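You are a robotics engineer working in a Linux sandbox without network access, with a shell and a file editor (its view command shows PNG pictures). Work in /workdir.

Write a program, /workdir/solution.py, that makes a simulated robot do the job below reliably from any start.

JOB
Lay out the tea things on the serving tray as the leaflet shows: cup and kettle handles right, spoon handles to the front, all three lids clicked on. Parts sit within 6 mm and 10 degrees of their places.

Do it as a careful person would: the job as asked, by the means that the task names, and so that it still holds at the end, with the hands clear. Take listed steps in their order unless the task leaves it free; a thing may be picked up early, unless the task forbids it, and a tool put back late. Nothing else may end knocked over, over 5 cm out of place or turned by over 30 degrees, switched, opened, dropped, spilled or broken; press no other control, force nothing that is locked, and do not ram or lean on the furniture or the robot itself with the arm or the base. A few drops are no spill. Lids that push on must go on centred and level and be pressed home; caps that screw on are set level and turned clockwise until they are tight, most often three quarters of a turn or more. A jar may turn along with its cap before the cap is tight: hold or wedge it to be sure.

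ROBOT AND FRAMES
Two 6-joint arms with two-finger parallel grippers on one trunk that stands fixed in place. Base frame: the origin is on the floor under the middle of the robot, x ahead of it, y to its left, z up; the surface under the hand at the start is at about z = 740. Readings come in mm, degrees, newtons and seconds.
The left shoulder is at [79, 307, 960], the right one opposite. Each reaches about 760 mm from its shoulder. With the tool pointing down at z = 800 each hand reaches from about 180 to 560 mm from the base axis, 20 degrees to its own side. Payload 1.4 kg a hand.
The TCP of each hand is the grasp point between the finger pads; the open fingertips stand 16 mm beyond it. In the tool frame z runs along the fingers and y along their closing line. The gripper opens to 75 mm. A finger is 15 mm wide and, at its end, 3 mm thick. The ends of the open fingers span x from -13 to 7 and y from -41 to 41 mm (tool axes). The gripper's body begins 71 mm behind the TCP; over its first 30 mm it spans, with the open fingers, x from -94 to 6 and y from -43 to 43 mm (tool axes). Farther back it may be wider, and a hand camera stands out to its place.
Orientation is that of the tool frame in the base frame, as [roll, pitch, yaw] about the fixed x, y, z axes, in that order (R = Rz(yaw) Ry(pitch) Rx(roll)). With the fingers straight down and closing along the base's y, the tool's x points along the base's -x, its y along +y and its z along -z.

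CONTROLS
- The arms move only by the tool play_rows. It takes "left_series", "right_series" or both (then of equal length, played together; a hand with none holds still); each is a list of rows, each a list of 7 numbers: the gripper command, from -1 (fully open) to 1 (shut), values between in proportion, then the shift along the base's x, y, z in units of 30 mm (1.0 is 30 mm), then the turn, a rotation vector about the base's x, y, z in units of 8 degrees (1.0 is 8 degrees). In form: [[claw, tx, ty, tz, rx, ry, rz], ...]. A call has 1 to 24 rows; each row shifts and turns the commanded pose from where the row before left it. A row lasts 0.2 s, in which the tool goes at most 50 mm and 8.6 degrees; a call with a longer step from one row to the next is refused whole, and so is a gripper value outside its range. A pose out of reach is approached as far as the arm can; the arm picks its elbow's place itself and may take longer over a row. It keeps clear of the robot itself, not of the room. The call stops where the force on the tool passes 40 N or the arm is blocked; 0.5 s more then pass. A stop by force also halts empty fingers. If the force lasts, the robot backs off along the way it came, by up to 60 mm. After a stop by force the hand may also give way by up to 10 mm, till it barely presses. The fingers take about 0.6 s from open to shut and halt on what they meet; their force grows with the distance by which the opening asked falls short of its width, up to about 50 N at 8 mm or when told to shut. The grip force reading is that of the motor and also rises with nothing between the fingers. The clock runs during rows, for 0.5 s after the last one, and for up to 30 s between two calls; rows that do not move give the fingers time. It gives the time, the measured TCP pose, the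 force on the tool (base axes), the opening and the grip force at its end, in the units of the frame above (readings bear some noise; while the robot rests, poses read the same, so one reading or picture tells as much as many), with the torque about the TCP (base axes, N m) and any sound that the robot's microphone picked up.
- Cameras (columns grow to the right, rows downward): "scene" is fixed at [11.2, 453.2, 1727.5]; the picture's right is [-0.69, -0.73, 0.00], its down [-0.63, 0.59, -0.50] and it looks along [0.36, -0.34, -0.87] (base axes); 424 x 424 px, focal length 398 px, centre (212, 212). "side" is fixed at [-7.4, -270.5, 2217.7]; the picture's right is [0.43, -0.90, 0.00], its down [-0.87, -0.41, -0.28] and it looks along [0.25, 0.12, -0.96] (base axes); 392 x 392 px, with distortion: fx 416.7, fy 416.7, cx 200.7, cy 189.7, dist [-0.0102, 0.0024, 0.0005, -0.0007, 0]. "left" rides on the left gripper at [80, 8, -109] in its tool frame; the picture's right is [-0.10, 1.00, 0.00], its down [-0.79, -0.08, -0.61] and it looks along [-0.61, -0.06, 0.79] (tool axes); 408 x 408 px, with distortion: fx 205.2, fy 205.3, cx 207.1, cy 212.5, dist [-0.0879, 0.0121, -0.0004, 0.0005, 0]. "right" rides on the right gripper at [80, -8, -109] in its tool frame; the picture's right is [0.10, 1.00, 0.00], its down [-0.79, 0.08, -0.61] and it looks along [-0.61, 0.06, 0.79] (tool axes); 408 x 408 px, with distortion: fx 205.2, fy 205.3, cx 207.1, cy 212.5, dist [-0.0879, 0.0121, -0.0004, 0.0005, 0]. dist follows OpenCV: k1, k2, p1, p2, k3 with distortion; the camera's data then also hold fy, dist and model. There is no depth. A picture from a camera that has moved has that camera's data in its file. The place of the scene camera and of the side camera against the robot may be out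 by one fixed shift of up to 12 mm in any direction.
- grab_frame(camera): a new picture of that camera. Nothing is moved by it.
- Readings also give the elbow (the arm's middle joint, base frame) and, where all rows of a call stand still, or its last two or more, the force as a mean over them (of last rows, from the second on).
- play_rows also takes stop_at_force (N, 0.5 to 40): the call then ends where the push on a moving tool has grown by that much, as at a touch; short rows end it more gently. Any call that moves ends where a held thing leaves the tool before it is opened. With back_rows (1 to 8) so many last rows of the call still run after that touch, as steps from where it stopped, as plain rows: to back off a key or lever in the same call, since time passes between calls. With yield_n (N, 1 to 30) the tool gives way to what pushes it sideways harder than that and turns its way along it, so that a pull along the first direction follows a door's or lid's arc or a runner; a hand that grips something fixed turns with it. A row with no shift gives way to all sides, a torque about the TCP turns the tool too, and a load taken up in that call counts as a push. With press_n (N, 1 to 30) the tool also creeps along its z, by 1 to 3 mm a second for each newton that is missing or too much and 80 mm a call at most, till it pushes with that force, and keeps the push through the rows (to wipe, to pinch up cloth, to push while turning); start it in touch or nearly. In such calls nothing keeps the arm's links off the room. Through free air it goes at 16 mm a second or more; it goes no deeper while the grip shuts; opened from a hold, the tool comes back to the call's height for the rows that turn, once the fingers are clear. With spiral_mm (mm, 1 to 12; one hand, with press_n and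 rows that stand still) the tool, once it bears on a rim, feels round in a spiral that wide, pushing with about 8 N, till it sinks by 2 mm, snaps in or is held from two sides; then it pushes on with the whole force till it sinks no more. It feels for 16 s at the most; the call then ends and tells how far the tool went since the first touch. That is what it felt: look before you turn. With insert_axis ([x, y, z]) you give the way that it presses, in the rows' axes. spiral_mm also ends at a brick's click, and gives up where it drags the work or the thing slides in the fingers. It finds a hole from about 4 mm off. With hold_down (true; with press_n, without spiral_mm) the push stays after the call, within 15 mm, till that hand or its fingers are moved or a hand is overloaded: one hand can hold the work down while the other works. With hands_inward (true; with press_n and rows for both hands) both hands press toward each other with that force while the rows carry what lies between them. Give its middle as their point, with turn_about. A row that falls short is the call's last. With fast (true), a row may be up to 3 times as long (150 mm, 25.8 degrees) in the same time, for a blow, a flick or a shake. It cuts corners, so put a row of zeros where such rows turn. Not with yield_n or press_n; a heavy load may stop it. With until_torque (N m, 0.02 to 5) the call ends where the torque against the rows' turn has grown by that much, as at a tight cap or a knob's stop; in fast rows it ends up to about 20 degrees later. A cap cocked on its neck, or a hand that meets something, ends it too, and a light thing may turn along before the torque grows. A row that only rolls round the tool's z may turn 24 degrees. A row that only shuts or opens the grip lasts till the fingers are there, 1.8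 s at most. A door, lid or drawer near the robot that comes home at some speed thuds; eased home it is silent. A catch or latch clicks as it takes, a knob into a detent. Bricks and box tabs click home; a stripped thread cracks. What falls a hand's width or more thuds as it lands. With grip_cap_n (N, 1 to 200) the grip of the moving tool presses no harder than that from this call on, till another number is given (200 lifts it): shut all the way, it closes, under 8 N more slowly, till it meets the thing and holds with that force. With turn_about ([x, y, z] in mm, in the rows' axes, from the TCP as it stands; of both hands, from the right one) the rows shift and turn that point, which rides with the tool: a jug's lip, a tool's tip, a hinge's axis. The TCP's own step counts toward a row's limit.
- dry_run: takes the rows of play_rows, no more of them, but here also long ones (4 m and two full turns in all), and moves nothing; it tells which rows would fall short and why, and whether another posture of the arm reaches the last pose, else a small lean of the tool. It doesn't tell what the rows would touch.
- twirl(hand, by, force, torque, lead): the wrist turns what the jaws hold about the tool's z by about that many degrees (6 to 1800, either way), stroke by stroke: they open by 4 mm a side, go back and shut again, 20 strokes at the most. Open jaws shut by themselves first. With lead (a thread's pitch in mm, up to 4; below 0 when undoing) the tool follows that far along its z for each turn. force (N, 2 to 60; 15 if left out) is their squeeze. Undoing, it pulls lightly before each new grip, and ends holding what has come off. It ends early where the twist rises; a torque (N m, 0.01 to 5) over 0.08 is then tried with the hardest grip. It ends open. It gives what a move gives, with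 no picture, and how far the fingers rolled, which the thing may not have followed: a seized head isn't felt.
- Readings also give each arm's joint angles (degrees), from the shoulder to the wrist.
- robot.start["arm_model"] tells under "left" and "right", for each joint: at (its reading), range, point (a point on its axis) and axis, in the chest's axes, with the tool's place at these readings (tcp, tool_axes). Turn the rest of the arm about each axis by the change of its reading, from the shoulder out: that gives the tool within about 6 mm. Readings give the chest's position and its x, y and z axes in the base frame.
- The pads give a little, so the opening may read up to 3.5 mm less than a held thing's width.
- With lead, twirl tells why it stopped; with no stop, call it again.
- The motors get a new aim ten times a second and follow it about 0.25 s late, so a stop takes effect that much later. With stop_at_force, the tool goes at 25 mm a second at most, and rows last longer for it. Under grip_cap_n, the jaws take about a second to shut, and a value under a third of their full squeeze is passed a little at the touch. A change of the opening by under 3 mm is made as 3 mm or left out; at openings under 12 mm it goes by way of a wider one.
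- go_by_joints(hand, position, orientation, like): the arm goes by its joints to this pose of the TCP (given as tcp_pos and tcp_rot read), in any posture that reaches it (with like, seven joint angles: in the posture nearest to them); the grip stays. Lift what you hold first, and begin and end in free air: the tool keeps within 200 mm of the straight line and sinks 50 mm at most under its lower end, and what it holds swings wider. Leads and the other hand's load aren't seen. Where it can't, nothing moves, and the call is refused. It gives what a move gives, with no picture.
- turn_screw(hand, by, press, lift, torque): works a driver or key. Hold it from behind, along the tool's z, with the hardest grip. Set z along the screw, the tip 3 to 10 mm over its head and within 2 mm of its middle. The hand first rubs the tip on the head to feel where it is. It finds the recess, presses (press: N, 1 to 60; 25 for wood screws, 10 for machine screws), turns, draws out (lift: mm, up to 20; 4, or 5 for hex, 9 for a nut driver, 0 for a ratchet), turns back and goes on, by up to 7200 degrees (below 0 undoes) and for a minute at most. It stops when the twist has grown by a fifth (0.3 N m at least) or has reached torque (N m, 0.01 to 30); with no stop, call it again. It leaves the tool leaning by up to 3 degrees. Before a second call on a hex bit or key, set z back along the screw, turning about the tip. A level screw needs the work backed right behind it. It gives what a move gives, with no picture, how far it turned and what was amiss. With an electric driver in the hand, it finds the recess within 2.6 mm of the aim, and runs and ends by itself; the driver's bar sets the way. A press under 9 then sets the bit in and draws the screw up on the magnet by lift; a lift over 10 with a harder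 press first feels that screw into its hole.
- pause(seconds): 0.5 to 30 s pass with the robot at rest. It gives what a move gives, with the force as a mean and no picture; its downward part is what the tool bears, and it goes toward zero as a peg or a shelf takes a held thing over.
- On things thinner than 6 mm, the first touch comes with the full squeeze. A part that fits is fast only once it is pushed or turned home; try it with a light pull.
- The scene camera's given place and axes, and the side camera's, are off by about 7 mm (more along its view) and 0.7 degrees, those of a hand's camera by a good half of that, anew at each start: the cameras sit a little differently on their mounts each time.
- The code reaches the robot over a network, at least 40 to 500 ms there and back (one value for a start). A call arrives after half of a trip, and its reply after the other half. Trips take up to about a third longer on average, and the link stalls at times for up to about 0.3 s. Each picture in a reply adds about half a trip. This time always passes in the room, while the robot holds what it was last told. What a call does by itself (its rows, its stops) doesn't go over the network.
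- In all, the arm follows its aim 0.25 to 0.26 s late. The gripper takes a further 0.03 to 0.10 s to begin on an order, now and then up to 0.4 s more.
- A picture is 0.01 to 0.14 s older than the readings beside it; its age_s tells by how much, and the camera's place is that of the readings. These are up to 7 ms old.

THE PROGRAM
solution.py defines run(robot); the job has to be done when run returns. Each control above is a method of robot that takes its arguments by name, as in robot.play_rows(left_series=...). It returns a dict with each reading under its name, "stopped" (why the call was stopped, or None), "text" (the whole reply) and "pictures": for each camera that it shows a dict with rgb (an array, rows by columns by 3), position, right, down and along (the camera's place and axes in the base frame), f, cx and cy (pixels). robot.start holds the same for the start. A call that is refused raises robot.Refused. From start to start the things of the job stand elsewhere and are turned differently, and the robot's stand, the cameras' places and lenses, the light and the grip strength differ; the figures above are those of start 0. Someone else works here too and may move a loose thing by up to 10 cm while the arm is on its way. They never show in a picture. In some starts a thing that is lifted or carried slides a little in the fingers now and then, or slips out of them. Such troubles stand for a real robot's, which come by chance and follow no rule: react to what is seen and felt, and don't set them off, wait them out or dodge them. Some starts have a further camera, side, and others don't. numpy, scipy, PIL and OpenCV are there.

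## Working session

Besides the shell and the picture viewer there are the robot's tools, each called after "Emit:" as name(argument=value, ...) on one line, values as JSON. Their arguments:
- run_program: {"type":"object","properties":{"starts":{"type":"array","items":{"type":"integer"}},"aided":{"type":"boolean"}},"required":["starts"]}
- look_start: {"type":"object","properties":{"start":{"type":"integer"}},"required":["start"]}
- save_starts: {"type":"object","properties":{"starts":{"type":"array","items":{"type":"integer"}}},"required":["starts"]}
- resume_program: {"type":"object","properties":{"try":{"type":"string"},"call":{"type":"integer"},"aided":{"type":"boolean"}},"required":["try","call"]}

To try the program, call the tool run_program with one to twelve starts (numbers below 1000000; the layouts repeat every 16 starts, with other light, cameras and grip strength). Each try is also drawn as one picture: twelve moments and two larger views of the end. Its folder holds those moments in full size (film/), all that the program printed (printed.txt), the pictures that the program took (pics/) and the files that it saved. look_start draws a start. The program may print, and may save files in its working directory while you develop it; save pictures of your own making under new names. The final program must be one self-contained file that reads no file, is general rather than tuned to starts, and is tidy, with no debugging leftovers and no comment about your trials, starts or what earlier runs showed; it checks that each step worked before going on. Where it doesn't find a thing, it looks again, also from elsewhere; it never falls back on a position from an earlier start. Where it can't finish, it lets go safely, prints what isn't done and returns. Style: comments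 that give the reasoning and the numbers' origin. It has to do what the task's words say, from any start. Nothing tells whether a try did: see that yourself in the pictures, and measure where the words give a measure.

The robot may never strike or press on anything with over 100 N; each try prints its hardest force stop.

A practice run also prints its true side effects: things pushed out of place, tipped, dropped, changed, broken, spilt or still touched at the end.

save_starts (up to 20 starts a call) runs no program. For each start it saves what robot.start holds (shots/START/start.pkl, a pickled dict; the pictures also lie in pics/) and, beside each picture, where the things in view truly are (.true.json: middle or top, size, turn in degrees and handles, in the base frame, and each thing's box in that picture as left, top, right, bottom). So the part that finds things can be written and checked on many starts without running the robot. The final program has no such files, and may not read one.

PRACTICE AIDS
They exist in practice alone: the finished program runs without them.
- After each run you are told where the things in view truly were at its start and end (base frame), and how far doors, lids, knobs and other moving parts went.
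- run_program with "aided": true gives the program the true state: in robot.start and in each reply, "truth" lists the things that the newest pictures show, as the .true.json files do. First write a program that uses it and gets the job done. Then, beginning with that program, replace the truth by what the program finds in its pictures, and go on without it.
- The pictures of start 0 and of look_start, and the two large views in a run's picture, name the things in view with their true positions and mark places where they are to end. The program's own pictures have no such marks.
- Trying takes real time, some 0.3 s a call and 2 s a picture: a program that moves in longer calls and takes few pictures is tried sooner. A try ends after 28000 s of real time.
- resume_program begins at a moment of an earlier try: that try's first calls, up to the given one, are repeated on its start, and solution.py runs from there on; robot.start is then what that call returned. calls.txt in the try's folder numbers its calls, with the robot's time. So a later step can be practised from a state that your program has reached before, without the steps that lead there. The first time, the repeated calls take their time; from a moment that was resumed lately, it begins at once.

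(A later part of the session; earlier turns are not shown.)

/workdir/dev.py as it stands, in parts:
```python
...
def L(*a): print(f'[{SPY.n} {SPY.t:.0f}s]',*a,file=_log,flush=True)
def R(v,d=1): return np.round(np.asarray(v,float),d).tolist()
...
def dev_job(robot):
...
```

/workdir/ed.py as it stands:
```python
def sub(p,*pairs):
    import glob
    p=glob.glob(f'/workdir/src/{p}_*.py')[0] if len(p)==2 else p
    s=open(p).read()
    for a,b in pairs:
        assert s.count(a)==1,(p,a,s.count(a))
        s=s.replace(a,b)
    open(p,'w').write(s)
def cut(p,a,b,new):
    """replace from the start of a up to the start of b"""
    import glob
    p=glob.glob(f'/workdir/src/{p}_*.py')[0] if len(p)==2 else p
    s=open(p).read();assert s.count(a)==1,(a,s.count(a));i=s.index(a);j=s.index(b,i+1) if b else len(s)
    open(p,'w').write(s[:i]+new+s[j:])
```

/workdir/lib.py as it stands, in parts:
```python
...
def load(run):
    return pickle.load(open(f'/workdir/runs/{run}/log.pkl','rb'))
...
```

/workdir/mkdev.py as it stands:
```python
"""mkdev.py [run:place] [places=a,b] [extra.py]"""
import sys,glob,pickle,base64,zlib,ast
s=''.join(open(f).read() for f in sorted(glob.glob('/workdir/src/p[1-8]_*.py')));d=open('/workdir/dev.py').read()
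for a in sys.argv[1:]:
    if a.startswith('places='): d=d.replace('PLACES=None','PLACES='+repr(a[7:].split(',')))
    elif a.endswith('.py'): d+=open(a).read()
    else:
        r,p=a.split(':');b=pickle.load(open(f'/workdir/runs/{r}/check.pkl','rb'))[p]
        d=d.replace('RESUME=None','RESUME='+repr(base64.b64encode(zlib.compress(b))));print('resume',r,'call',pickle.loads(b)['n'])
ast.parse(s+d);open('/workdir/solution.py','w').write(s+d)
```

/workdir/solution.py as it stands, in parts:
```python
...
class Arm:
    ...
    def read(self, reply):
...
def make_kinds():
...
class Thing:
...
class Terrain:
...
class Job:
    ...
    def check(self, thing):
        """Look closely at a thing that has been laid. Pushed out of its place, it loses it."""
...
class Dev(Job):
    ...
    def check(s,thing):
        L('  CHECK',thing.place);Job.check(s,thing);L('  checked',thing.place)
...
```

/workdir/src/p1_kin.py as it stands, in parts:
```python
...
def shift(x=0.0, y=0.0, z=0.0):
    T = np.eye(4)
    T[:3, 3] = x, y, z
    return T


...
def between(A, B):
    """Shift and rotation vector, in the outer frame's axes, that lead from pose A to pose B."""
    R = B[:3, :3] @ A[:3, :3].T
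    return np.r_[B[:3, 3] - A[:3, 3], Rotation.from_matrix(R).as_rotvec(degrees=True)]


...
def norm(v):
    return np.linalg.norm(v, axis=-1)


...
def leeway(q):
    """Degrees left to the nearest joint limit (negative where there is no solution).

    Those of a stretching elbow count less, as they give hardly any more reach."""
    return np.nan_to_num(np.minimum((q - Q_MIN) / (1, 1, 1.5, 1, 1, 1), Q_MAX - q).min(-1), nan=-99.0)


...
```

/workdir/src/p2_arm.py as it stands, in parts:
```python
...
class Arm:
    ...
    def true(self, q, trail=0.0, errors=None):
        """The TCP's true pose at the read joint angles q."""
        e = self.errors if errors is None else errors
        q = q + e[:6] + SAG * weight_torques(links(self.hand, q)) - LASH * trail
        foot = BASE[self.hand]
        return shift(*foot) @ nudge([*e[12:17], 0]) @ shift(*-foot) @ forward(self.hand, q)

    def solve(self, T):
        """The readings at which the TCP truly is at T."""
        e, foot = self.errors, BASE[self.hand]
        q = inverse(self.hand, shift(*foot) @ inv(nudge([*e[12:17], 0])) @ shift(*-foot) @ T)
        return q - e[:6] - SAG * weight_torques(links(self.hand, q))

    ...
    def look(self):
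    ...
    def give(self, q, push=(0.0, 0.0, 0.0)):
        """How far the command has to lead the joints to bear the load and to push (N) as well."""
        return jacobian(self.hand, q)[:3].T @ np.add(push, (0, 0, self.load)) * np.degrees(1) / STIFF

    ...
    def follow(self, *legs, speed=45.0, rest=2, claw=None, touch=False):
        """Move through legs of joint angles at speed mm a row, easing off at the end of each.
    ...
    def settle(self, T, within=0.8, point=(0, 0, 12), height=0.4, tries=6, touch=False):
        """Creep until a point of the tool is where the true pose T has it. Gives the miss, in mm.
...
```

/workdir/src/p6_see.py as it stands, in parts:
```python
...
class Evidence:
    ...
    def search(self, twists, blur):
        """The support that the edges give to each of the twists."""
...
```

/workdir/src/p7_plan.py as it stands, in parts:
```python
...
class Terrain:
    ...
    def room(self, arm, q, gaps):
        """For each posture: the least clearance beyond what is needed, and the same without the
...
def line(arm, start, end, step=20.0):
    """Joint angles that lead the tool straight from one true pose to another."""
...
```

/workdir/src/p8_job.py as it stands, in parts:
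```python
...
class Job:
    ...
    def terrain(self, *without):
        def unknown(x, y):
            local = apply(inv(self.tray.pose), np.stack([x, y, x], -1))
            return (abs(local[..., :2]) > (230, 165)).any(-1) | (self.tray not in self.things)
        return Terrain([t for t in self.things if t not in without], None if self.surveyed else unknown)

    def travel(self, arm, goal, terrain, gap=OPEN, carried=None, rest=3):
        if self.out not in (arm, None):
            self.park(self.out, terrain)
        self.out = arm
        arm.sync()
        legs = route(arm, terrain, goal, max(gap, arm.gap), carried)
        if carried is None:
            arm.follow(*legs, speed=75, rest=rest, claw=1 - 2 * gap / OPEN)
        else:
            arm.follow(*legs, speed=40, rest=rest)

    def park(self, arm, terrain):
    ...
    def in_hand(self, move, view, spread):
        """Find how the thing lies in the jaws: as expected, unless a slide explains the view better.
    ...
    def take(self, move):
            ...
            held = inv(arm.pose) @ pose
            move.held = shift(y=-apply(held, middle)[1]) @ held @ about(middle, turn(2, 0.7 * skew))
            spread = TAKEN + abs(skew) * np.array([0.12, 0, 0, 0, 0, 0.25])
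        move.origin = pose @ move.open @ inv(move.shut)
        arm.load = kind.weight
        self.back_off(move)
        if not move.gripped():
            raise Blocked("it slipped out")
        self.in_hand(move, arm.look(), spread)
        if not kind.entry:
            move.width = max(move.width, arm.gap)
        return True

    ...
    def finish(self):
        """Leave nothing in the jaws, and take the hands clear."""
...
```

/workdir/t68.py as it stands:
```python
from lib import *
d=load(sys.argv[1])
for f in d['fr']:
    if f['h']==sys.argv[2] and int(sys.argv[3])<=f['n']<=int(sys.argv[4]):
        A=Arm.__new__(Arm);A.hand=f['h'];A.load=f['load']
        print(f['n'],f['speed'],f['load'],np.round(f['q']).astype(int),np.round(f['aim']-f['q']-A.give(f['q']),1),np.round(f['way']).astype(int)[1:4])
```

```bash
cd /workdir && f(){ awk "/ $2 cpu/,/ = $3/" runs/$1/log.txt | grep -v "fit v\|TEXT\|reached\|settle" | sed 's/^\[\([0-9]*\) [0-9]*s\] */\1 /' | cut -c1-100; }; f 039_start116 "SUGAR LID" "sugar lid"; echo; f 039_start109 GLASS glass
```

```text
355 SUGAR LID cpu 37
355 take sugar lid at [448.0, -538.0, 740.0] right tilt 52 at [423, -516, 757] open 75 skew False
368 grip 0 gap 58.2 F 32 moved [-0.2, -0.4, -0.1]
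370 in_hand v97 d=[-1.3, 1.4, -5.8, 12.9, 14.4, 0.1] s=0.30/0.61 gap 58.2 lean 19
370 put stage [542.0, -532.0, 740.0] tilt 52 at [524, -521, 788] level 0
372 in_hand v98 d=[-0.0, 0.0, 0.0, 0.0, 0.0, -0.0] s=0.50/0.50 gap 58.2 lean 20
379 high -0.4
380 grip 75 gap 75.0 F 0 moved [-0.1, 0.1, -0.1]
382 take sugar lid at [554.0, -534.0, 742.0] right tilt 52 at [525, -518, 758] open 75 skew False
392 grip 0 gap 58.1 F 36 moved [0.9, -0.6, 0.7]
394 in_hand v101 d=[-0.2, 0.1, -5.6, 8.7, 16.0, -0.1] s=0.28/0.48 gap 58.1 lean 18
394 put stage [542.0, -532.0, 740.0] tilt 52 at [522, -520, 787] level 0
396 in_hand v102 d=[-0.0, -0.0, 0.0, -0.0, -0.0, -0.0] s=0.54/0.54 gap 58.1 lean 18
401 high -0.6
402 grip 75 gap 75.0 F 0 moved [0.3, 0.5, -0.1]
404 take sugar lid at [552.0, -535.0, 742.0] right tilt 52 at [523, -518, 758] open 75 skew False
415 grip 0 gap 58.1 F 37 moved [-0.0, -0.0, 0.0]
417 in_hand v105 d=[-0.7, 0.4, -5.2, 8.5, 15.7, -0.1] s=0.26/0.53 gap 58.1 lean 17
417 put stage [542.0, -532.0, 740.0] tilt 52 at [521, -519, 785] level 0
419 in_hand v106 d=[-0.0, 0.0, 0.0, -0.0, -0.0, -0.0] s=0.54/0.54 gap 58.1 lean 18
425 high -0.1
426 grip 75 gap 75.0 F 0 moved [-0.3, -0.5, -0.2]
428 take sugar lid at [552.0, -535.0, 742.0] right tilt 52 at [524, -518, 758] open 75 skew False
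437 grip 0 gap 58.1 F 38 moved [-0.7, 0.6, -0.7]
439 in_hand v109 d=[-0.1, 0.0, -4.1, 7.8, 13.8, 0.0] s=0.28/0.52 gap 58.1 lean 16
439 put stage [542.0, -532.0, 740.0] tilt 52 at [519, -518, 781] level 0
441 in_hand v110 d=[-0.0, -0.0, -0.0, -0.0, -0.0, -0.0] s=0.54/0.54 gap 58.1 lean 16
448 high -2.8
449 grip 75 gap 75.0 F 0 moved [-0.1, -0.0, -0.1]
451 take sugar lid at [551.0, -532.0, 742.0] right tilt 52 at [523, -514, 758] open 75 skew False
464 grip 0 gap 58.1 F 37 moved [-0.1, -0.2, -0.0]
466 in_hand v113 d=[-0.2, 0.1, -4.3, 7.3, 11.9, -0.0] s=0.28/0.57 gap 58.1 lean 14
466 put FINAL [418.0, 45.0, 780.0] tilt 67 at [384, 45, 799] level 1
469 in_hand v114 d=[0.0, 0.0, -0.1, 0.0, -0.1, -0.0] s=0.41/0.53 gap 58.1 lean 0
475 high -1.3
479 press False in 3 moved [0.6, -0.5, -1.0]
480 grip 68 gap 68.0 F 0 moved [-1.9, -2.3, -2.7]
484 stands [-0.8, 1.4, 2.9, -5.3, 0.7, 0.3]
484 POKE
494 press False in 3 moved [-0.4, -0.7, -0.6]
498 poked False
498 take sugar lid at [416.0, 44.0, 782.0] left tilt 5 at [431, 45, 802] open 75 skew False
513 grip 0 gap 58.4 F 33 moved [-0.7, -1.3, -0.2]
515 in_hand v121 d=[-0.9, -0.0, 0.0, 0.1, -0.4, 0.2] s=0.65/0.65 gap 58.4 lean 6
515 put FINAL [418.0, 45.0, 780.0] tilt -2 at [434, 45, 798] level 1
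517 in_hand v122 d=[0.0, -0.0, -0.1, 0.0, -0.2, 0.0] s=0.66/0.66 gap 58.4 lean 1
525 high 2.7
527 !! snap 
528 press True in 2 moved [-0.2, 0.7, -3.4]
529 grip 68 gap 68.5 F 0 moved [-0.2, 0.2, -1.1]
533 stands [-0.2, -0.4, 0.1, -0.8, -0.3, -0.1]
533 = sugar lid 

736 GLASS cpu 65
736 take glass at [296.0, 526.0, 744.0] left tilt -0 at [294, 527, 830] open 75 skew False
745 grip 0 gap 58.4 F 16 moved [-0.3, -0.3, -1.1]
747 in_hand v157 d=[0.1, -0.8, 0.1, 0.6, -0.1, -0.4] s=0.83/0.83 gap 58.4 lean 1
747 put FINAL [239.0, -116.0, 753.0] tilt 1 at [235, -117, 838] level 1
750 in_hand v158 d=[-0.0, -0.0, -0.1, -0.0, 0.0, -0.0] s=0.39/0.39 gap 58.4 lean 1
757 high -0.8
758 grip 69 gap 69.4 F 0 moved [0.1, 0.8, -3.8]
762 stands [-1.3, -2.5, 0.6, -1.3, -1.0, 0.5]
762 CHECK coaster
768 checked coaster
768 take glass at [236.0, -115.0, 753.0] right tilt -2 at [236, -112, 839] open 75 skew False
780 grip 0 gap 58.7 F 16 moved [0.0, -0.8, -1.9]
782 in_hand v165 d=[0.8, -0.4, 0.3, 0.6, -0.1, -0.0] s=0.42/0.43 gap 58.7 lean 2
782 put FINAL [239.0, -116.0, 752.0] tilt -1 at [239, -119, 836] level 1
784 in_hand v166 d=[0.0, 0.1, 0.1, 0.1, 0.1, 0.0] s=0.46/0.48 gap 58.7 lean 0
789 high 0.8
790 grip 69 gap 68.6 F 0 moved [0.7, 2.2, -2.9]
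794 stands [3.0, -3.0, 1.0, 0.1, -1.4, 0.7]
794 CHECK coaster
799 checked coaster
799 take glass at [236.0, -119.0, 753.0] right tilt 1 at [233, -116, 839] open 75 skew False
808 grip 0 gap 58.2 F 17 moved [0.3, 0.5, -0.1]
810 in_hand v173 d=[-0.0, -0.4, -0.1, 0.4, 0.2, 0.4] s=0.41/0.42 gap 58.2 lean 1
810 put FINAL [239.0, -116.0, 751.0] tilt 1 at [238, -115, 837] level 1
812 in_hand v174 d=[0.1, -0.2, 0.1, 0.1, 0.1, 0.0] s=0.38/0.40 gap 58.2 lean 0
817 high 0.3
818 grip 69 gap 69.1 F 0 moved [0.0, 0.1, -2.2]
822 stands [0.3, -2.6, 1.2, -0.8, -0.8, 0.1]
822 = glass TRUE [-0.5, -3.0] yaw 0.0 z [12.0, 104.0] tilt 0
```

```bash
cd /workdir && cat > t82.py <<'E'
import re,sys,glob,collections,numpy as np
S=collections.defaultdict(list)
for p in sorted(glob.glob('runs/03[3-9]*/log.txt')):
    cur=None
    for l in open(p):
        m=re.search(r'take (.*?) at (\[.*?\]) (\w+) tilt (\S+) at (\[.*?\]) open (\d+) skew (\w+)',l)
        if m: cur=(m[1].split()[-1] if m[1]!='kettle lid' else m[1],float(m[4]),np.linalg.norm(np.array(eval(m[2])[:2])-eval(m[5])[:2]),m[7])
        m=re.search(r'in_hand .* lean (\d+)',l)
        if m and cur:
            if cur[0]!='saucer': S[(cur[0],int(abs(cur[1])>42),int((cur[2]-8*abs(np.sin(np.radians(cur[1]))))//12))].append(int(m[1]))
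            cur=None
for k in sorted(S):
    v=np.array(S[k])
    if (v>4).any(): print(k,len(v),'lean>4:',sorted(v[v>4].tolist()))
E
python3 t82.py
```

```text
('kettle lid', 0, 0) 45 lean>4: [6, 6, 9]
('lid', 0, 0) 50 lean>4: [5, 5]
('lid', 0, 1) 24 lean>4: [5, 6, 6, 8]
('lid', 0, 2) 43 lean>4: [5, 6]
('lid', 1, 0) 4 lean>4: [8, 8, 10]
('lid', 1, 2) 16 lean>4: [5, 13, 14, 16, 17, 18, 19]
('pack', 0, 0) 101 lean>4: [5]
('pack', 0, 1) 1 lean>4: [29]
('pack', 1, 0) 46 lean>4: [10, 13, 14]
('spoon', 0, 1) 95 lean>4: [5]
('spoon', 1, 1) 23 lean>4: [6]
('tub', 0, 0) 73 lean>4: [18]
```

```bash
cd /workdir && f(){ awk "/ $2 cpu/,/ = $3/" runs/$1/log.txt | grep -v "fit v\|TEXT\|reached\|settle" | sed 's/^\[\([0-9]*\) [0-9]*s\] */\1 /' | cut -c1-100; }; f 039_start117 "RIGHT SAUCER" "right saucer"; echo; f 039_start110 "LEFT SPOON" "left spoon"; for r in 109 113; do grep -B12 "CHECK right cup" runs/039_start$r/log.txt | cut -c1-100 | tail -7; done
```

```text
520 RIGHT SAUCER cpu 43
520 take saucer at [233.0, -534.0, 740.0] right tilt 44 at [188, -557, 762] open 20 skew False
528 grip 0 gap 3.8 F 43 moved [10.0, 8.0, 20.2]
530 in_hand v122 d=[0.1, -0.6, -0.6, -1.0, 1.7, -0.6] s=0.41/0.44 gap 3.5 lean 20
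530 put stage [554.0, 146.0, 740.0] tilt 44 at [529, 112, 795] level 0
533 in_hand v123 d=[-0.0, -0.0, -0.1, -0.2, 0.2, -0.1] s=0.34/0.35 gap 3.5 lean 27
538 high -0.6
539 grip 20 gap 20.6 F 1 moved [0.4, 0.4, 0.6]
542 take saucer at [553.0, 144.0, 741.0] left tilt 58 at [556, 196, 762] open 20 skew False
554 grip 0 gap 3.5 F 57 moved [-0.5, -6.4, 15.2]
556 in_hand v126 d=[-0.2, -0.0, 0.2, 2.5, 1.3, 1.2] s=0.26/0.26 gap 3.5 lean 16
556 put FINAL [240.0, 15.0, 746.0] tilt 58 at [268, 54, 791] level 0
558 in_hand v127 d=[-2.3, 2.2, 0.6, 11.2, 0.4, -2.9] s=0.23/0.30 gap 2.8 lean 29
558 put FINAL [240.0, 15.0, 746.0] tilt 58 at [271, 41, 800] level 0
560 in_hand v128 d=[-0.0, -0.0, 0.0, -0.0, 0.0, -0.0] s=0.28/0.31 gap 2.8 lean 29
566 high -3.1
567 grip 20 gap 19.9 F 0 moved [-0.1, -0.3, 0.5]
572 LOOK FOR saucer
581 find saucer [(np.float64(0.64), [236.0, -6.0]), (np.float64(0.1), [216.0, -115.0])]
581 stands [21.3, -3.9, 3.0, 0.0, 0.1, 1.1]
581 take saucer at [236.0, -6.0, 749.0] left tilt 47 at [267, 36, 771] open 20 skew False
590 grip 0 gap 3.5 F 57 moved [-7.5, -8.3, 14.9]
592 in_hand v135 d=[0.2, -0.1, 0.3, 2.4, -0.8, 1.1] s=0.36/0.36 gap 3.1 lean 20
592 put FINAL [240.0, 15.0, 746.0] tilt 47 at [266, 49, 800] level 0
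594 in_hand v136 d=[-0.0, -0.0, 0.1, 0.0, -0.0, -0.1] s=0.33/0.34 gap 3.1 lean 27
604 high -0.5
605 grip 20 gap 20.3 F 0 moved [0.1, 1.5, -3.9]
610 stands [-2.7, -4.0, 0.5, -0.7, 0.3, 0.4]
610 take saucer at [236.0, 18.0, 746.0] left tilt 58 at [265, 62, 768] open 20 skew False
621 grip 0 gap 3.5 F 57 moved [-0.9, -5.1, 11.1]
624 in_hand v140 d=[0.4, -0.3, -0.4, 1.8, 0.7, 1.6] s=0.28/0.30 gap 3.1 lean 15
624 put FINAL [240.0, 15.0, 746.0] tilt 58 at [266, 57, 790] level 0
626 in_hand v141 d=[0.0, -0.0, -0.0, -0.1, -0.0, 0.0] s=0.28/0.29 gap 3.1 lean 19
634 high -1.7
635 grip 20 gap 20.3 F 0 moved [0.2, -0.1, -0.0]
640 stands [0.0, 0.5, -0.2, 0.2, 0.2, 0.3]
640 = right saucer TRUE [0.9, 1.3] yaw 0.0 z [6.0, 22.0] tilt 0

531 LEFT SPOON cpu 50
531 take spoon at [560.0, 11.0, 740.0] left tilt -20 at [560, -1, 763] open 30 skew False
549 !! None the force on the tool passed its limit at 40 N (the readings
549 blocked: stopped in row 1 (left hand): the force on the tool passed its limit at 40 N (the readi
549 RECOVER stopped in row 1 (left hand): the force on the tool passed i gap 4.3
550 grip 20 gap 20.5 F 0 moved [-0.8, -0.1, 0.8]
552 LOOK FOR spoon
561 find spoon [(np.float64(0.52), [604.0, -78.0]), (np.float64(0.23), [453.0, 133.0]), (np.float64(
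561 take spoon at [506.0, 4.0, 740.0] left tilt 22 at [507, -2, 760] open 30 skew False
575 grip 0 gap 11.9 F 22 moved [0.9, 0.5, 0.2]
577 in_hand v132 d=[0.1, -0.3, -0.4, 0.4, -0.1, 0.7] s=0.60/0.62 gap 11.9 lean 0
577 put stage [302.0, 173.0, 746.0] tilt 23 at [305, 179, 767] level 1
580 in_hand v133 d=[0.0, 0.1, -0.0, -0.1, 0.1, -0.0] s=0.61/0.63 gap 11.9 lean 0
585 high 0.5
586 grip 30 gap 29.9 F 0 moved [0.2, 0.6, 0.4]
588 take spoon at [304.0, 173.0, 746.0] left tilt -0 at [310, 187, 765] open 30 skew False
595 grip 0 gap 12.2 F 20 moved [-0.9, 0.6, -1.5]
597 in_hand v136 d=[-0.2, 0.0, 0.1, -0.1, 0.0, -0.3] s=0.64/0.66 gap 12.2 lean 0
597 put FINAL [228.0, 94.0, 749.0] tilt -0 at [214, 94, 768] level 1
600 in_hand v137 d=[0.0, 0.0, 0.0, 0.0, -0.1, 0.0] s=0.52/0.60 gap 12.2 lean 0
603 high -0.0
604 grip 21 gap 21.2 F 0 moved [-0.4, 0.6, -0.6]
608 stands [-0.2, 1.0, 0.7, 1.0, -0.1, 0.3]
608 = left spoon TRUE [1.1, 0.6] yaw 1.0 z [6.0, 17.0] tilt 0
[881 1572s]    fit v[190, 188] cup d=[-3.5, -1.4, -2.5, -1.6, -1.2, -0.0] s=0.35 n=305
[881 1572s]    fit v[190, 188] cup d=[-1.0, -3.6, -3.2, 0.1, -1.2, 3.2] s=0.35 n=319
[881 1572s]    fit v[190, 188] cup d=[-0.0, -3.0, -2.5, 1.9, 1.3, 2.9] s=0.39 n=331
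[881 1572s]    fit v[190, 188] cup d=[0.7, -0.3, -1.8, -0.1, 3.4, 0.2] s=0.39 n=326
[881 1572s]    fit v[190, 188] cup d=[-1.1, 2.2, -3.6, -2.4, 2.1, -2.4] s=0.44 n=331
[881 1572s]    fit v[190, 188] cup d=[-1.2, 3.7, -4.4, -0.0, -1.8, -1.8] s=0.36 n=321
[881 1572s]   CHECK right cup
[832 1660s]    fit v[187, 184] cup d=[-4.6, -0.4, -2.6, -0.9, -1.5, -4.4] s=0.33 n=327
[832 1660s]    fit v[187, 184] cup d=[-3.0, -5.2, -3.5, 0.0, -1.9, -1.2] s=0.35 n=326
[832 1660s]    fit v[187, 184] cup d=[0.0, -2.6, -0.9, 1.8, 1.4, -4.8] s=0.41 n=322
[832 1660s]    fit v[187, 184] cup d=[1.5, 0.7, -1.4, 0.4, 3.2, -5.0] s=0.47 n=317
[832 1660s]    fit v[187, 184] cup d=[-1.2, 1.9, -2.7, -2.9, 2.5, 0.4] s=0.46 n=313
[832 1660s]    fit v[187, 184] cup d=[-1.1, 2.1, -4.8, -3.1, -2.6, 6.3] s=0.48 n=330
[832 1660s]   CHECK right cup
```

```bash
cd /workdir && awk -F'[][ ]' '$2>=531 && $2<=553' runs/039_start110/log.txt | grep -v "TEXT" | cut -c1-260; python3 t68.py 039_start110 left 531 552;  python3 - <<'E'
import pickle
d=pickle.load(open('/workdir/runs/039_start110/log.pkl','rb'))
for i,l in enumerate(d['log']):
    if 525<l['n']<562: print(i,l['n'],l['h'][0],[(t['centre'],t['yaw']) for t in l['truth'] if 'spoon' in t['name']])
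E
sed -n 531,552p runs/039_start110/calls.txt | tr '\n' ';'; head -40 src/p1_kin.py | grep -n "Q_M"
```

```text
[531 1013s]    fit v[125] tray d=[-0.5, 0.1, 0.2, -0.0, -0.0, 0.1] s=0.41 n=406
[531 1013s]    fit v[126] tray d=[-0.1, -0.3, -0.1, -0.0, 0.1, 0.1] s=0.46 n=510
[531 1013s]    fit v[125, 126] sweet d=[-1.1, -0.9, 2.0, 0.2, -1.1, -0.4] s=0.60 n=124
[531 1013s]    stands [0.6, -0.1, 1.6, -0.2, 1.1, -0.4]
[531 1013s]  = sweet 
[531 1013s] LEFT SPOON cpu 50
[531 1013s]   take spoon at [560.0, 11.0, 740.0] left tilt -20 at [560, -1, 763] open 30 skew False
[535 1024s]    fit v[127] spoon d=[1.1, -0.1, 0.1, 0.0, 0.0, -1.7] s=0.66 n=68
[543 1036s]    settle [4.5, -1.2, 8.4] -> [-0.9, 0.3, -1.8, -0.2, 0.3, -0.7] in 6
[544 1038s]    reached, left [2.5, 1.1, 3.3, 0.2, -0.4, 0.4] F [-2.0, 0.0, 2.0]
[548 1043s]    settle [2.6, 0.8, 3.3] -> [4.4, -1.2, 6.9, -1.2, -1.6, -0.1] in 4
[549 1045s]    !! None the force on the tool passed its limit at 40 N (the readings
[549 1045s]    blocked: stopped in row 1 (left hand): the force on the tool passed its limit at 40 N (the readings
[549 1045s]   RECOVER stopped in row 1 (left hand): the force on the tool passed i gap 4.3
[550 1047s]    grip 20 gap 20.5 F 0 moved [-0.8, -0.1, 0.8]
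[552 1050s]   LOOK FOR spoon
534 75 0.0 [ -22   75  -59  -24   19 -113] [ 0.2  1.5 -1.4  0.9  1.1 -0.5] [ 1 -1  1]
536 20 0.0 [ -22   79  -62  -26   19 -111] [ 0.4  1.6 -1.1 -0.1  0.4  0.7] [ 1 -1 -1]
537 7 0.0 [ -22   79  -60  -27   19 -111] [ 0.2  1.4 -0.6  0.5  0.3  0.4] [ 1  1 -1]
544 7 0.0 [ -22   80  -60  -28   20 -111] [ 0.1  1.4  0.5 -0.7  0.8  0.5] [ 1  1 -1]
552 14 0.0 [ -22   80  -63  -22   19 -111] [-0.4 -0.2 -2.5  1.6 -0.6 -0.1] [-1 -1  1]
125 529 r [([508.0, 4.0, 745.0], 8.0), ([561.0, 11.0, 745.0], -2.0)]
126 531 r [([508.0, 4.0, 745.0], 8.0), ([561.0, 11.0, 745.0], -2.0)]
127 535 l [([508.0, 4.0, 745.0], 8.0), ([561.0, 11.0, 745.0], -2.0)]
128 555 r [([508.0, 4.0, 745.0], 8.0), ([606.0, -78.0, 745.0], -6.0)]
129 558 l [([508.0, 4.0, 745.0], 8.0), ([606.0, -78.0, 745.0], -6.0)]
130 561 r [([508.0, 4.0, 745.0], 8.0), ([606.0, -78.0, 745.0], -6.0)]
531 1013.7 s grab_frame;532 1019.5 s play_rows;533 1020.5 s go_by_joints;534 1024.4 s play_rows;535 1024.8 s grab_frame;536 1026.7 s play_rows;537 1028.4 s play_rows;538 1029.7 s play_rows;539 1031.0 s play_rows;540 1032.3 s play_rows;541 1033.5 s play_rows;542 1034.8 s play_rows;543 1036.2 s play_rows;544 1037.9 s play_rows;545 1039.3 s play_rows;546 1040.5 s play_rows;547 1041.8 s play_rows;548 1043.1 s play_rows;549 1045.2 s play_rows;550 1046.8 s play_rows;551 1047.9 s go_by_joints;552 1050.0 s play_rows;
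```

```bash
cd /workdir && grep -n "Q_MIN\b.*=\|Q_MAX.*=\|STRAIGHT.*=" src/p1_kin.py; cat > t83.py <<'E'
from lib import *
import re,collections
rows=[]
for p in sorted(glob.glob('runs/03[5-9]*/log.txt')):
    r=p.split('/')[1];fr=load(r)['fr'];ns=np.array([f['n'] for f in fr]);prev=''
    for l in open(p):
        m=re.match(r'\[(\d+) .*settle (\[.*?\]) -> (\[.*?\]) in (\d+)',l)
        if m:
            f=fr[np.searchsorted(ns,int(m[1])-int(m[4]),'right')-1];a,b=np.array(eval(m[2])),np.array(eval(m[3]))
            rows.append((f['q'][2],f['touch'],norm(a),norm(b[:3]),b[2],int(m[4]),r,int(m[1]),f['h']))
q=np.array([r[0] for r in rows]);t=np.array([r[1] for r in rows]);A=np.array([r[2:6] for r in rows])
for lo,hi in zip((-80,-62,-58,-54,-50,-45,-35,-20),(-62,-58,-54,-50,-45,-35,-20,100)):
    for tt in (0,1):
        k=(q>=lo)&(q<hi)&(t==tt)
        if k.any(): print(lo,hi,tt,k.sum(),'before',np.percentile(A[k,0],[50,95]).round(1),'after',np.percentile(A[k,1],[50,95,100]).round(1),'low',A[k,2].max())
print([(round(r[0]),r[1],round(r[2],1),round(r[3],1),r[4],r[6][-3:],r[7],r[8][0]) for r in rows if r[3]>4.2])
E
python3 t83.py
```

```text
102:STRAIGHT = np.array([0, 0, 90, 90, 90, 0])   # readings with the upper arm upright, the tool down
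104:Q_MIN = np.array([-148, -88, -66, -178, -88, -118])
105:Q_MAX = np.array([148, 118, 85, -2, 88, 118])
151:    return np.nan_to_num(np.minimum((q - Q_MIN) / (1, 1, 1.5, 1, 1, 1), Q_MAX - q).min(-1), nan=-99.0)
-62 -58 0 4 before [ 7.9 12.9] after [ 7.4 19.8 21.1] low 19.2
-62 -58 1 4 before [ 5.6 11.3] after [ 4.9 11.3 11.8] low 10.8
-58 -54 0 9 before [4.3 6. ] after [ 1.2 14.9 16.6] low 14.8
-58 -54 1 6 before [3.3 8.9] after [1.2 1.6 1.7] low 1.5
-54 -50 0 21 before [3.  7.3] after [1.3 6.2 8.5] low 4.4
-54 -50 1 9 before [1.9 9.1] after [ 1.2 18.  26.2] low 23.9
-50 -45 0 29 before [3.3 6.9] after [1.3 4.1 8.9] low 4.5
-50 -45 1 24 before [4.6 8. ] after [ 1.2  3.1 16.6] low 2.9
-45 -35 0 146 before [2.6 6.6] after [ 1.1  3.7 10.6] low 7.9
-45 -35 1 97 before [2.7 8.7] after [1.5 3.3 6.7] low 4.8
-35 -20 0 265 before [2.5 5.8] after [1.  2.6 9. ] low 6.4
-35 -20 1 133 before [2.4 6. ] after [ 1.2  2.6 15.2] low 5.9
-20 100 0 1244 before [1.6 3.8] after [0.8 1.9 8.4] low 8.2
-20 100 1 679 before [1.6 3.7] after [ 1.1  1.7 17.6] low 4.0
[(-36, False, np.float64(4.7), np.float64(5.5), np.float64(5.4), 't10', 409, 'l'), (-61, False, np.float64(13.5), np.float64(12.7), np.float64(10.6), 't10', 594, 'l'), (-16, False, np.float64(2.1), np.float64(8.4), np.float64(8.2), 't11', 190, 'l'), (-38, False, np.float64(2.6), np.float64(7.2), np.float64(4.4), 't11', 561, 'l'), (-53, False, np.float64(3.0), np.float64(8.5), np.float64(-8.4), 't12', 204, 'r'), (-22, True, np.float64(2.3), np.float64(4.4), np.float64(0.0), 't12', 252, 'l'), (6, False, np.float64(5.3), np.float64(5.5), np.float64(4.5), 't12', 354, 'l'), (12, True, np.float64(7.6), np.float64(5.6), np.float64(3.8), 't12', 358, 'l'), (8, False, np.float64(5.0), np.float64(5.7), np.float64(5.7), 't12', 380, 'l'), (10, True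, np.float64(5.5), np.float64(7.6), np.float64(-4.8), 't12', 385, 'l'), (7, False, np.float64(8.6), np.float64(7.0), np.float64(5.4), 't12', 398, 'l'), (12, True, np.float64(8.7), np.float64(6.4), np.float64(2.0), 't12', 402, 'l'), (-38, False, np.float64(15.8), np.float64(8.4), np.float64(7.0), 't12', 443, 'l'), (-40, False, np.float64(2.0), np.float64(4.5), np.float64(-0.3), 't12', 510, 'l'), (-26, True, np.float64(6.1), np.float64(15.2), np.float64(-8.6), 't12', 915, 'l'), (-3, False, np.float64(2.5), np.float64(4.6), np.float64(-3.7), 't13', 256, 'r'), (-30, False, np.float64(6.6), np.float64(6.8), np.float64(6.4), 't13', 636, 'l'), (-58, False, np.float64(2.2), np.float64(16.6), np.float64(14.8), 't14', 615, 'l'), (-40, True, np.float64(2.7), np.float64(5.1), np.float64(4.8), 't15', 376, 'l'), (6, True, np.float64(4.8), np.float64(4.5), np.float64(-0.8), 't15', 591, 'r'), (-14, False, np.float64(4.6), np.float64(4.3), np.float64(4.2), 'rt4', 239, 'r'), (-16, True, np.float64(6.1), np.float64(5.5), np.float64(4.0), 'rt4', 669, 'l'), (-28, False, np.float64(3.3), np.float64(5.6), np.float64(5.1), 'rt4', 804, 'r'), (-30, False, np.float64(6.7), np.float64(5.7), np.float64(-4.3), 't13', 636, 'l'), (-28, True, np.float64(1.9), np.float64(7.7), np.float64(-7.3), 't13', 641, 'l'), (-30, False, np.float64(5.8), np.float64(9.0), np.float64(-7.2), 't13', 636, 'l'), (-29, True, np.float64(7.0), np.float64(6.6), np.float64(5.9), 't13', 641, 'l'), (-24, False, np.float64(1.2), np.float64(4.4), np.float64(3.2), '100', 372, 'r'), (-26, False, np.float64(3.8), np.float64(5.0), np.float64(4.6), '100', 618, 'r'), (-40, False, np.float64(2.4), np.float64(4.5), np.float64(-4.0), '102', 104, 'r'), (6, False, np.float64(7.7), np.float64(5.6), np.float64(-4.1), '105', 365, 'r'), (-54, False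, np.float64(3.4), np.float64(6.2), np.float64(-5.9), '105', 668, 'l'), (-46, True, np.float64(5.0), np.float64(16.6), np.float64(-14.5), '105', 722, 'l'), (-46, False, np.float64(6.5), np.float64(8.9), np.float64(-8.0), 't97', 94, 'r'), (-51, False, np.float64(4.0), np.float64(6.0), np.float64(4.4), 't97', 358, 'r'), (-61, False, np.float64(6.2), np.float64(21.1), np.float64(19.2), 't99', 276, 'r'), (-58, True, np.float64(12.1), np.float64(11.8), np.float64(10.8), 't99', 281, 'r'), (-60, True, np.float64(4.3), np.float64(8.3), np.float64(6.9), '110', 548, 'l'), (-40, True, np.float64(4.2), np.float64(5.5), np.float64(-3.7), '111', 219, 'r'), (-45, False, np.float64(3.9), np.float64(4.3), np.float64(-3.8), '113', 94, 'r'), (-57, False, np.float64(5.3), np.float64(12.3), np.float64(-12.1), '114', 94, 'r'), (-54, True, np.float64(10.8), np.float64(26.2), np.float64(23.9), '114', 99, 'r'), (-50, False, np.float64(1.2), np.float64(5.0), np.float64(4.5), '114', 322, 'r'), (-39, True, np.float64(4.3), np.float64(6.7), np.float64(-5.1), '114', 599, 'r'), (-30, False, np.float64(5.0), np.float64(4.6), np.float64(-2.4), '114', 695, 'r'), (-28, False, np.float64(7.0), np.float64(5.4), np.float64(-4.6), '118', 94, 'r'), (-30, False, np.float64(4.2), np.float64(4.8), np.float64(-4.8), '118', 156, 'r'), (11, True, np.float64(18.3), np.float64(17.6), np.float64(-14.8), '118', 281, 'r'), (-44, False, np.float64(2.4), np.float64(10.6), np.float64(7.9), '118', 308, 'r'), (-22, True, np.float64(16.8), np.float64(15.2), np.float64(-13.6), '118', 327, 'r'), (-52, True, np.float64(6.6), np.float64(5.6), np.float64(4.3), '121', 567, 'l')]
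```

```bash
cd /workdir && python3 - <<'E'
from ed import *
sub('p8',('''        if carried is None:
            arm.follow(*legs, speed=75''','''        if carried is None:
            if gap > arm.gap + 2 and terrain.room(arm, legs[0], gap)[0].min() < 5:
                # The fingers may open only once they are up and clear.
                arm.follow(legs.pop(0), speed=75, rest=0)
            arm.follow(*legs, speed=75'''),
('''        self.in_hand(move, arm.look(), spread)
''','''        if self.in_hand(move, arm.look(), spread) and not kind.entry:
            # It has swung in this grasp, and might again in any like it.
            kind.costs = kind.costs + 3 * (norm(kind.shuts[:, 0, :3, 3] - move.shut_plain[:3, 3]) < 8)
''')) if 0 else None
sub('p8',('''        if carried is None:
            arm.follow(*legs, speed=75''','''        if carried is None:
            if gap > arm.gap + 2 and terrain.room(arm, legs[0], gap)[0].min() < 5:
                # The fingers may open only once they are up and clear.
                arm.follow(legs.pop(0), speed=75, rest=0)
            arm.follow(*legs, speed=75'''),
('''        self.in_hand(move, arm.look(), spread)
''','''        if self.in_hand(move, arm.look(), spread) and not kind.entry:
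            # It has swung in this grasp, and might do so again in any like it.
            kind.costs = kind.costs + 3 * (norm(kind.shuts[..., :3, 3] - move.shut[:3, 3]).min(1) < 8)
'''))
E
cat > x_settle.py <<'E'

_play=Arm.play
def play(arm,aims,*a,**k):
    q0,a0=arm.q,arm.aim
    import sys
    fr=sys._getframe(1)
    try: return _play(arm,aims,*a,**k)
    finally:
        if fr.f_code.co_name=='settle':
            st=fr.f_locals['step'];L(f"     off {R(fr.f_locals['off'][:3]/(1,1,fr.f_locals['height']))} want {R(st,2)} got {R(arm.q-q0,2)} cmd {R(arm.aim-a0,2)} trail {R(arm.aim-arm.q-arm.give(arm.q),2)}")
Arm.play=play
E
python3 mkdev.py "039_start114:stand" places=stand x_settle.py;  awk -F'[][ ]' '$2>=84 && $2<=104' runs/039_start114/log.txt | grep -v "TEXT" | cut -c1-160; python3 t68.py 039_start114 right 84 104
```

```text
resume 039_start114 call 83
[86 195s]    fit v[39] stand d=[-3.7, -3.0, -1.1, -0.0, -0.1, -2.8] s=0.60 n=141
[94 206s]    settle [-1.0, 1.1, 5.1] -> [-2.1, 1.2, -12.1, 0.3, 0.7, -0.6] in 6
[95 209s]    reached, left [3.8, 0.2, 10.9, -0.0, -1.2, 0.3] F [2.0, -1.0, 2.0]
[99 214s]    settle [4.0, 0.2, 10.0] -> [10.8, 0.2, 23.9, -0.8, -2.5, 1.0] in 4
[100 217s]    grip 0 gap 32.8 F 23 moved [1.5, -0.6, 5.8]
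[102 220s]    in_hand v40 d=[1.2, -0.7, 1.5, -0.2, 0.5, 0.6] s=0.20/0.20 gap 32.8 lean 2
[102 220s]   put FINAL [468.0, 212.0, 746.0] tilt 45 at [467, 181, 776] level 1
85 75 0.0 [ -8  70 -50 -66  18  16] [-0.1  0.4  1.1 -1.   0.5  0.3] [ 1  1 -1]
87 20 0.0 [ -7  73 -57 -63  20  18] [ 0.3  1.7 -1.9  1.   0.8  0.8] [ 1 -1  1]
88 7 0.0 [ -7  75 -57 -64  20  18] [ 0.2  0.8 -0.2 -0.6  0.4  0.3] [ 1 -1 -1]
95 7 0.0 [ -7  77 -54 -68  20  19] [-0.   0.7  0.1 -0.8  0.6  0.7] [ 1  1 -1]
101 14 1.0 [ -7  71 -55 -63  20  20] [ 0.1 -1.  -0.5  0.3 -0.   0.2] [-1 -1  1]
104 40 1.0 [ 46  67 -42 -66 -28 -32] [-0.1  2.   0.1 -0.7 -0.6 -0.6] [ 1  1 -1]
```

Emit:
resume_program(try="039_start114", call=83)

```text
start 114: the program ran to its end; ended at 243 s after 36 calls; force stops 0; side effects: none; picture: runs/040_start114/film.png
truly, at the start (base frame, mm): serving tray middle [375.0, 58.0, 749.0], turned -93.0 degrees; small guest kettle middle [474.0, 465.0, 810.0], turned -95.0 degrees; small fluted glass middle [310.0, 538.0, 790.0], turned -95.0 degrees; banded napkin pack middle [315.0, 427.0, 777.0], turned -5.0 degrees; rimmed cork coaster middle [398.0, -533.0, 746.0], turned -71.0 degrees; round napkin stand middle [731.0, -436.0, 768.0], turned -34.0 degrees; blue-rimmed saucer middle [276.0, -279.0, 748.0], turned -86.0 degrees; blue-banded cup middle [411.0, -236.0, 771.0], turned -179.0 degrees; black-handled spoon middle [582.0, -46.0, 745.0], turned -10.0 degrees; blue-rimmed saucer middle [264.0, -461.0, 748.0], turned 87.0 degrees; blue-banded cup middle [427.0, -394.0, 771.0], turned 63.0 degrees; black-handled spoon middle [644.0, 2.0, 745.0], turned -5.0 degrees; pink tea tub middle [581.0, -260.0, 760.0], turned -88.0 degrees; tea bag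 pack middle [605.0, -163.0, 757.0], turned -34.0 degrees; pink sugar tub middle [535.0, -342.0, 760.0], turned -83.0 degrees; sugar sachet pack middle [758.0, -295.0, 757.0], turned -71.0 degrees
truly, at the end (base frame, mm): serving tray middle [375.0, 58.0, 749.0], turned -93.0 degrees; small guest kettle middle [474.0, 465.0, 810.0], turned -95.0 degrees; small fluted glass middle [310.0, 538.0, 790.0], turned -95.0 degrees; banded napkin pack middle [315.0, 427.0, 777.0], turned -5.0 degrees; rimmed cork coaster middle [398.0, -533.0, 746.0], turned -71.0 degrees; round napkin stand middle [471.0, 212.0, 774.0], turned 89.0 degrees; blue-rimmed saucer middle [276.0, -279.0, 748.0], turned -86.0 degrees; blue-banded cup middle [411.0, -236.0, 771.0], turned -179.0 degrees; black-handled spoon middle [582.0, -46.0, 745.0], turned -10.0 degrees; blue-rimmed saucer middle [264.0, -461.0, 748.0], turned 87.0 degrees; blue-banded cup middle [427.0, -394.0, 771.0], turned 63.0 degrees; black-handled spoon middle [644.0, 2.0, 745.0], turned -5.0 degrees; pink tea tub middle [581.0, -260.0, 760.0], turned -88.0 degrees; tea bag pack middle [605.0, -163.0, 757.0], turned -34.0 degrees; pink sugar tub middle [535.0, -342.0, 760.0], turned -83.0 degrees; sugar sachet pack middle [758.0, -295.0, 757.0], turned -71.0 degrees
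undone [('tea', None), ('sugar', None), ('kettle', None), ('sugar pack', None), ('tea pack', None), ('napkins', None), ('sugar lid', None), ('tea lid', None), ('kettle lid', None), ('right saucer', None), ('left saucer', None), ('coaster', None), ('sweet', None), ('left spoon', None), ('right spoon', None), ('glass', None), ('left cup', None), ('right cup', None)]
cpu 3
```

```bash
cd /workdir && grep -v TEXT runs/040_start114/log.txt | grep "off \|settle\|reached" | sed 's/^\[\([0-9]*\) [0-9]*s\] */\1 /' | cut -c1-230 | head -16
```

```text
89 off [8.1, -0.1, 25.9] want [0.0, -2.22, 0.0, -0.37, -0.31, 0.0] got [-0.1, -4.6, 0.8, -0.4, -0.5, 0.0] cmd [-0.05, -5.15, 0.41, -0.62, -0.47, 0.4] trail [0.22, -0.12, -1.48, -0.19, -0.51, -0.35]
90 off [-2.7, 1.8, -21.6] want [0.0, 0.0, 4.39, -3.76, -0.54, -0.34] got [0.0, 1.0, 2.9, -2.1, -0.5, -0.4] cmd [-0.07, 0.12, 5.84, -3.93, -0.57, -0.77] trail [0.15, -0.99, 1.47, -2.01, -0.58, -0.72]
91 off [4.2, -0.9, 6.2] want [0.0, 0.0, -1.01, 0.0, 0.0, -0.29] got [0.0, -0.5, -2.2, -0.5, -0.1, -0.3] cmd [-0.05, 0.7, -3.55, 1.46, 0.31, -0.3] trail [0.11, 0.2, 0.11, -0.06, -0.17, -0.72]
92 off [-8.3, -0.1, -17.4] want [0.0, 0.0, 2.61, -0.47, 0.4, 0.0] got [0.1, 0.9, 3.8, -0.9, 0.5, 0.0] cmd [-0.03, 0.03, 3.43, -1.67, 1.3, 0.38] trail [-0.03, -0.67, -0.26, -0.83, 0.64, -0.34]
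93 off [7.2, -2.2, 17.5] want [0.0, 0.0, -3.02, 1.45, 0.42, 0.0] got [-0.1, -0.9, -2.8, 1.3, 0.2, 0.0] cmd [0.01, 0.37, -3.08, 2.95, 0.44, 0.09] trail [0.08, 0.6, -0.55, 0.82, 0.88, -0.25]
94 off [-2.5, 1.1, -9.6] want [0.0, 0.76, 0.0, 0.36, 0.0, 0.8] got [0.0, 0.7, -0.5, 0.9, 0.0, 0.7] cmd [-0.03, 1.76, 0.17, 0.34, -0.48, 1.62] trail [0.05, 1.66, 0.13, 0.26, 0.39, 0.68]
94 settle [7.8, -0.0, 25.6] -> [-0.1, 0.6, -3.8, -0.2, 1.1, -0.2] in 6
95 reached, left [3.9, 0.1, 10.2, 0.1, -1.1, 0.2] F [-4.0, -0.0, 2.0]
96 off [4.4, 1.2, 9.4] want [0.0, 0.0, -1.81, 1.08, -0.56, 0.0] got [0.0, -0.6, -0.9, 0.7, -0.6, 0.0] cmd [-0.07, -0.25, -1.72, 2.53, -1.64, -0.09] trail [0.17, 1.46, -1.46, 1.06, -0.55, 0.19]
96 settle [4.2, 1.1, 9.3] -> [0.8, 0.2, -0.6, -0.1, -0.3, -0.1] in 1
105 off [-1.8, -3.1, -7.6] want [0.0, 0.56, 0.0, 0.55, 0.0, -0.82] got [0.0, 0.9, 0.0, 0.6, -0.1, -1.1] cmd [0.05, 0.51, 0.83, 1.26, 0.35, -2.22] trail [-0.21, 1.77, -0.93, 0.37, -0.25, -0.59]
106 off [1.2, 0.7, 3.3] want [0.0, 0.0, -0.32, 0.0, 0.0, 0.0] got [-0.1, -0.2, -2.3, 0.3, 0.1, -0.1] cmd [0.04, -0.72, -1.16, -0.19, 0.07, 0.28] trail [-0.08, 1.26, 0.22, -0.11, -0.29, -0.2]
107 off [-6.9, -6.2, -13.0] want [0.0, 0.0, 1.9, 0.0, 0.0, 0.8] got [0.0, 0.4, 1.7, 0.1, -0.1, 0.6] cmd [-0.01, -0.24, 1.73, 0.02, 0.07, 1.74] trail [-0.08, 0.61, 0.25, -0.21, -0.11, 0.93]
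108 off [0.7, 1.2, 3.4] want [0.0, 0.0, -0.4, 0.0, 0.0, 0.56] got [0.0, -0.4, -1.7, -0.1, 0.1, 0.7] cmd [-0.0, -0.05, -1.75, 0.02, 0.03, 0.53] trail [-0.09, 0.97, 0.2, -0.06, -0.19, 0.76]
109 off [-5.9, -6.1, -12.9] want [0.0, 0.0, 1.86, 0.0, 0.0, 0.0] got [0.1, 0.6, 2.3, 0.1, 0.0, 0.0] cmd [-0.0, -0.15, 1.88, 0.01, 0.04, -0.43] trail [-0.19, 0.21, -0.23, -0.18, -0.14, 0.32]
110 off [4.4, 3.6, 9.5] want [0.0, 0.0, -1.6, 0.62, 0.0, -0.72] got [-0.1, -0.4, -3.4, 0.9, 0.0, -0.7] cmd [0.03, 0.07, -2.14, 1.17, 0.04, -1.74] trail [-0.06, 0.69, 1.04, 0.12, -0.11, -0.71]
```

```bash
cd /workdir && cat > x_s2.py <<'E'

_play=Arm.play;MODE=[0];REC=[]
def play(arm,aims,*a,**k):
    q0,a0=arm.q,arm.aim
    import sys
    fr=sys._getframe(1)
    if fr.f_code.co_name!='settle': return _play(arm,aims,*a,**k)
    aim=np.ravel(aims)
    if MODE[0]>=1:
        n=int(min(abs(aim-a0)[:4].max()/.35,10))+1;aims=np.linspace(a0,aim,n+1)[1:]
    if MODE[0]==2: k['rest']=5
    _play(arm,aims,*a,**k)
    st=fr.f_locals['step'];REC.append(dict(mode=MODE[0],q=q0,step=st,got=arm.q-q0,cmd=arm.aim-a0,t0=a0-q0,t1=arm.aim-arm.q,h=arm.hand))
Arm.play=play
def run(robot):
    job=dev_job(robot);rng=np.random.default_rng(1);out=[]
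    for hand in ('right','left'):
        arm=job.arms[hand];T=job.terrain()
        for elbow in (-58,-52,-44,-25):
            while True:
                q=np.array([rng.uniform(-25,25)+(0 if hand=='right' else -15),rng.uniform(45,80),elbow,rng.uniform(-90,-25),rng.uniform(-20,20),rng.uniform(-30,30)])
                P=arm.true(q)
                if P[2,3]<850 and T.room(arm,q[None],30)[0][0]>20 and leeway(arm.solve(shift(z=45)@P))>3: break
            for rep in range(3):
                for mode in range(3):
                    MODE[0]=mode;G=shift(*rng.normal(0,2,3))@P
                    try:
                        job.travel(arm,shift(z=45)@G,T,30)
                        arm.follow(line(arm,arm.pose,shift(z=7)@G),speed=20,rest=1);arm.follow(line(arm,shift(z=7)@G,G),speed=7,rest=1)
                        b=between(arm.pose,G);n=SPY.n;arm.settle(G,.9);out.append((hand,elbow,mode,b,between(arm.pose,G),SPY.n-n))
                    except Blocked as e: L('blocked',e)
    pickle.dump((out,REC),open('exp.pkl','wb'));job.finish()
E
python3 mkdev.py "039_start114:stand" x_s2.py
```

```text
resume 039_start114 call 83
```

Emit:
resume_program(try="039_start114", call=83)

```text
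start 114: the simulator could not run this start; take another
```

```bash
cd /workdir; ls runs | tail -3; ls runs/041* 2>/dev/null; tail -5 runs/041*/log.txt 2>/dev/null | cut -c1-200; ps aux --sort=-%cpu | head -4 | cut -c1-160
```

```text
039_start121
040_start114
041_start114
log.txt
pics
printed.txt
solution.py
USER       PID %CPU %MEM    VSZ   RSS TTY      STAT START   TIME COMMAND
root         1  0.3  0.3  66572 14448 ?        S<Ll 03:54   3:55 /process_api --firecracker-init --addr 0.0.0.0:2024 --max-ws-buffer-size 32768 --block-local-co
root     10395  0.1  0.0      0     0 ?        I    20:43   0:00 [kdamond.0]
```

```bash
cd /workdir && export OMP_NUM_THREADS=1 && cat > t84.py <<'E'
from lib import *
r='039_start114';d=load(r);st=pickle.loads(pickle.load(open(f'runs/{r}/check.pkl','rb'))['stand']);K=make_kinds()
T=Terrain([Thing(K[a],P) for a,P,_ in st['things']]);rng=np.random.default_rng(1);out=[]
for hand in ('right','left'):
    arm=Arm.__new__(Arm);arm.hand=hand;arm.errors=d['errors'][hand]
    for elbow in (-57,-51,-44,-25):
        q=np.c_[rng.uniform(-30,30,3000),rng.uniform(45,85,3000),np.full(3000,elbow),rng.uniform(-90,-25,3000),rng.uniform(-20,20,3000),rng.uniform(-30,30,3000)]
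        P=arm.true(q);k=np.flatnonzero((P[:,2,3]<850)&(P[:,2,3]>800)&(leeway(arm.solve(shift(z=45)@P))>2));k=k[T.room(arm,q[k],30)[0]>17] if len(k) else k
        print(hand,elbow,len(k),np.round(P[k[:1],:3,3]))
        if len(k): out.append((hand,elbow,np.round(q[k[0]],1).tolist()))
print(out)
s=open('x_s2.py').read()
a=s.index("    for hand in ('right'");b=s.index("            for rep in range(3)")
open('x_s3.py','w').write(s[:a]+f"    for hand,elbow,q in {out}:\n        if 1:\n            arm=job.arms[hand];T=job.terrain();P=arm.true(np.array(q))\n"+s[b:])
E
timeout 100 python3 t84.py && python3 mkdev.py "039_start114:stand" x_s3.py && tail -18 solution.py
```

```text
right -57 0 []
right -51 0 []
right -44 0 []
right -25 0 []
left -57 0 []
left -51 0 []
left -44 0 []
left -25 0 []
[]
resume 039_start114 call 83
    if MODE[0]==2: k['rest']=5
    _play(arm,aims,*a,**k)
    st=fr.f_locals['step'];REC.append(dict(mode=MODE[0],q=q0,step=st,got=arm.q-q0,cmd=arm.aim-a0,t0=a0-q0,t1=arm.aim-arm.q,h=arm.hand))
Arm.play=play
def run(robot):
    job=dev_job(robot);rng=np.random.default_rng(1);out=[]
    for hand,elbow,q in []:
        if 1:
            arm=job.arms[hand];T=job.terrain();P=arm.true(np.array(q))
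            for rep in range(3):
                for mode in range(3):
                    MODE[0]=mode;G=shift(*rng.normal(0,2,3))@P
                    try:
                        job.travel(arm,shift(z=45)@G,T,30)
                        arm.follow(line(arm,arm.pose,shift(z=7)@G),speed=20,rest=1);arm.follow(line(arm,shift(z=7)@G,G),speed=7,rest=1)
                        b=between(arm.pose,G);n=SPY.n;arm.settle(G,.9);out.append((hand,elbow,mode,b,between(arm.pose,G),SPY.n-n))
                    except Blocked as e: L('blocked',e)
    pickle.dump((out,REC),open('exp.pkl','wb'));job.finish()
```

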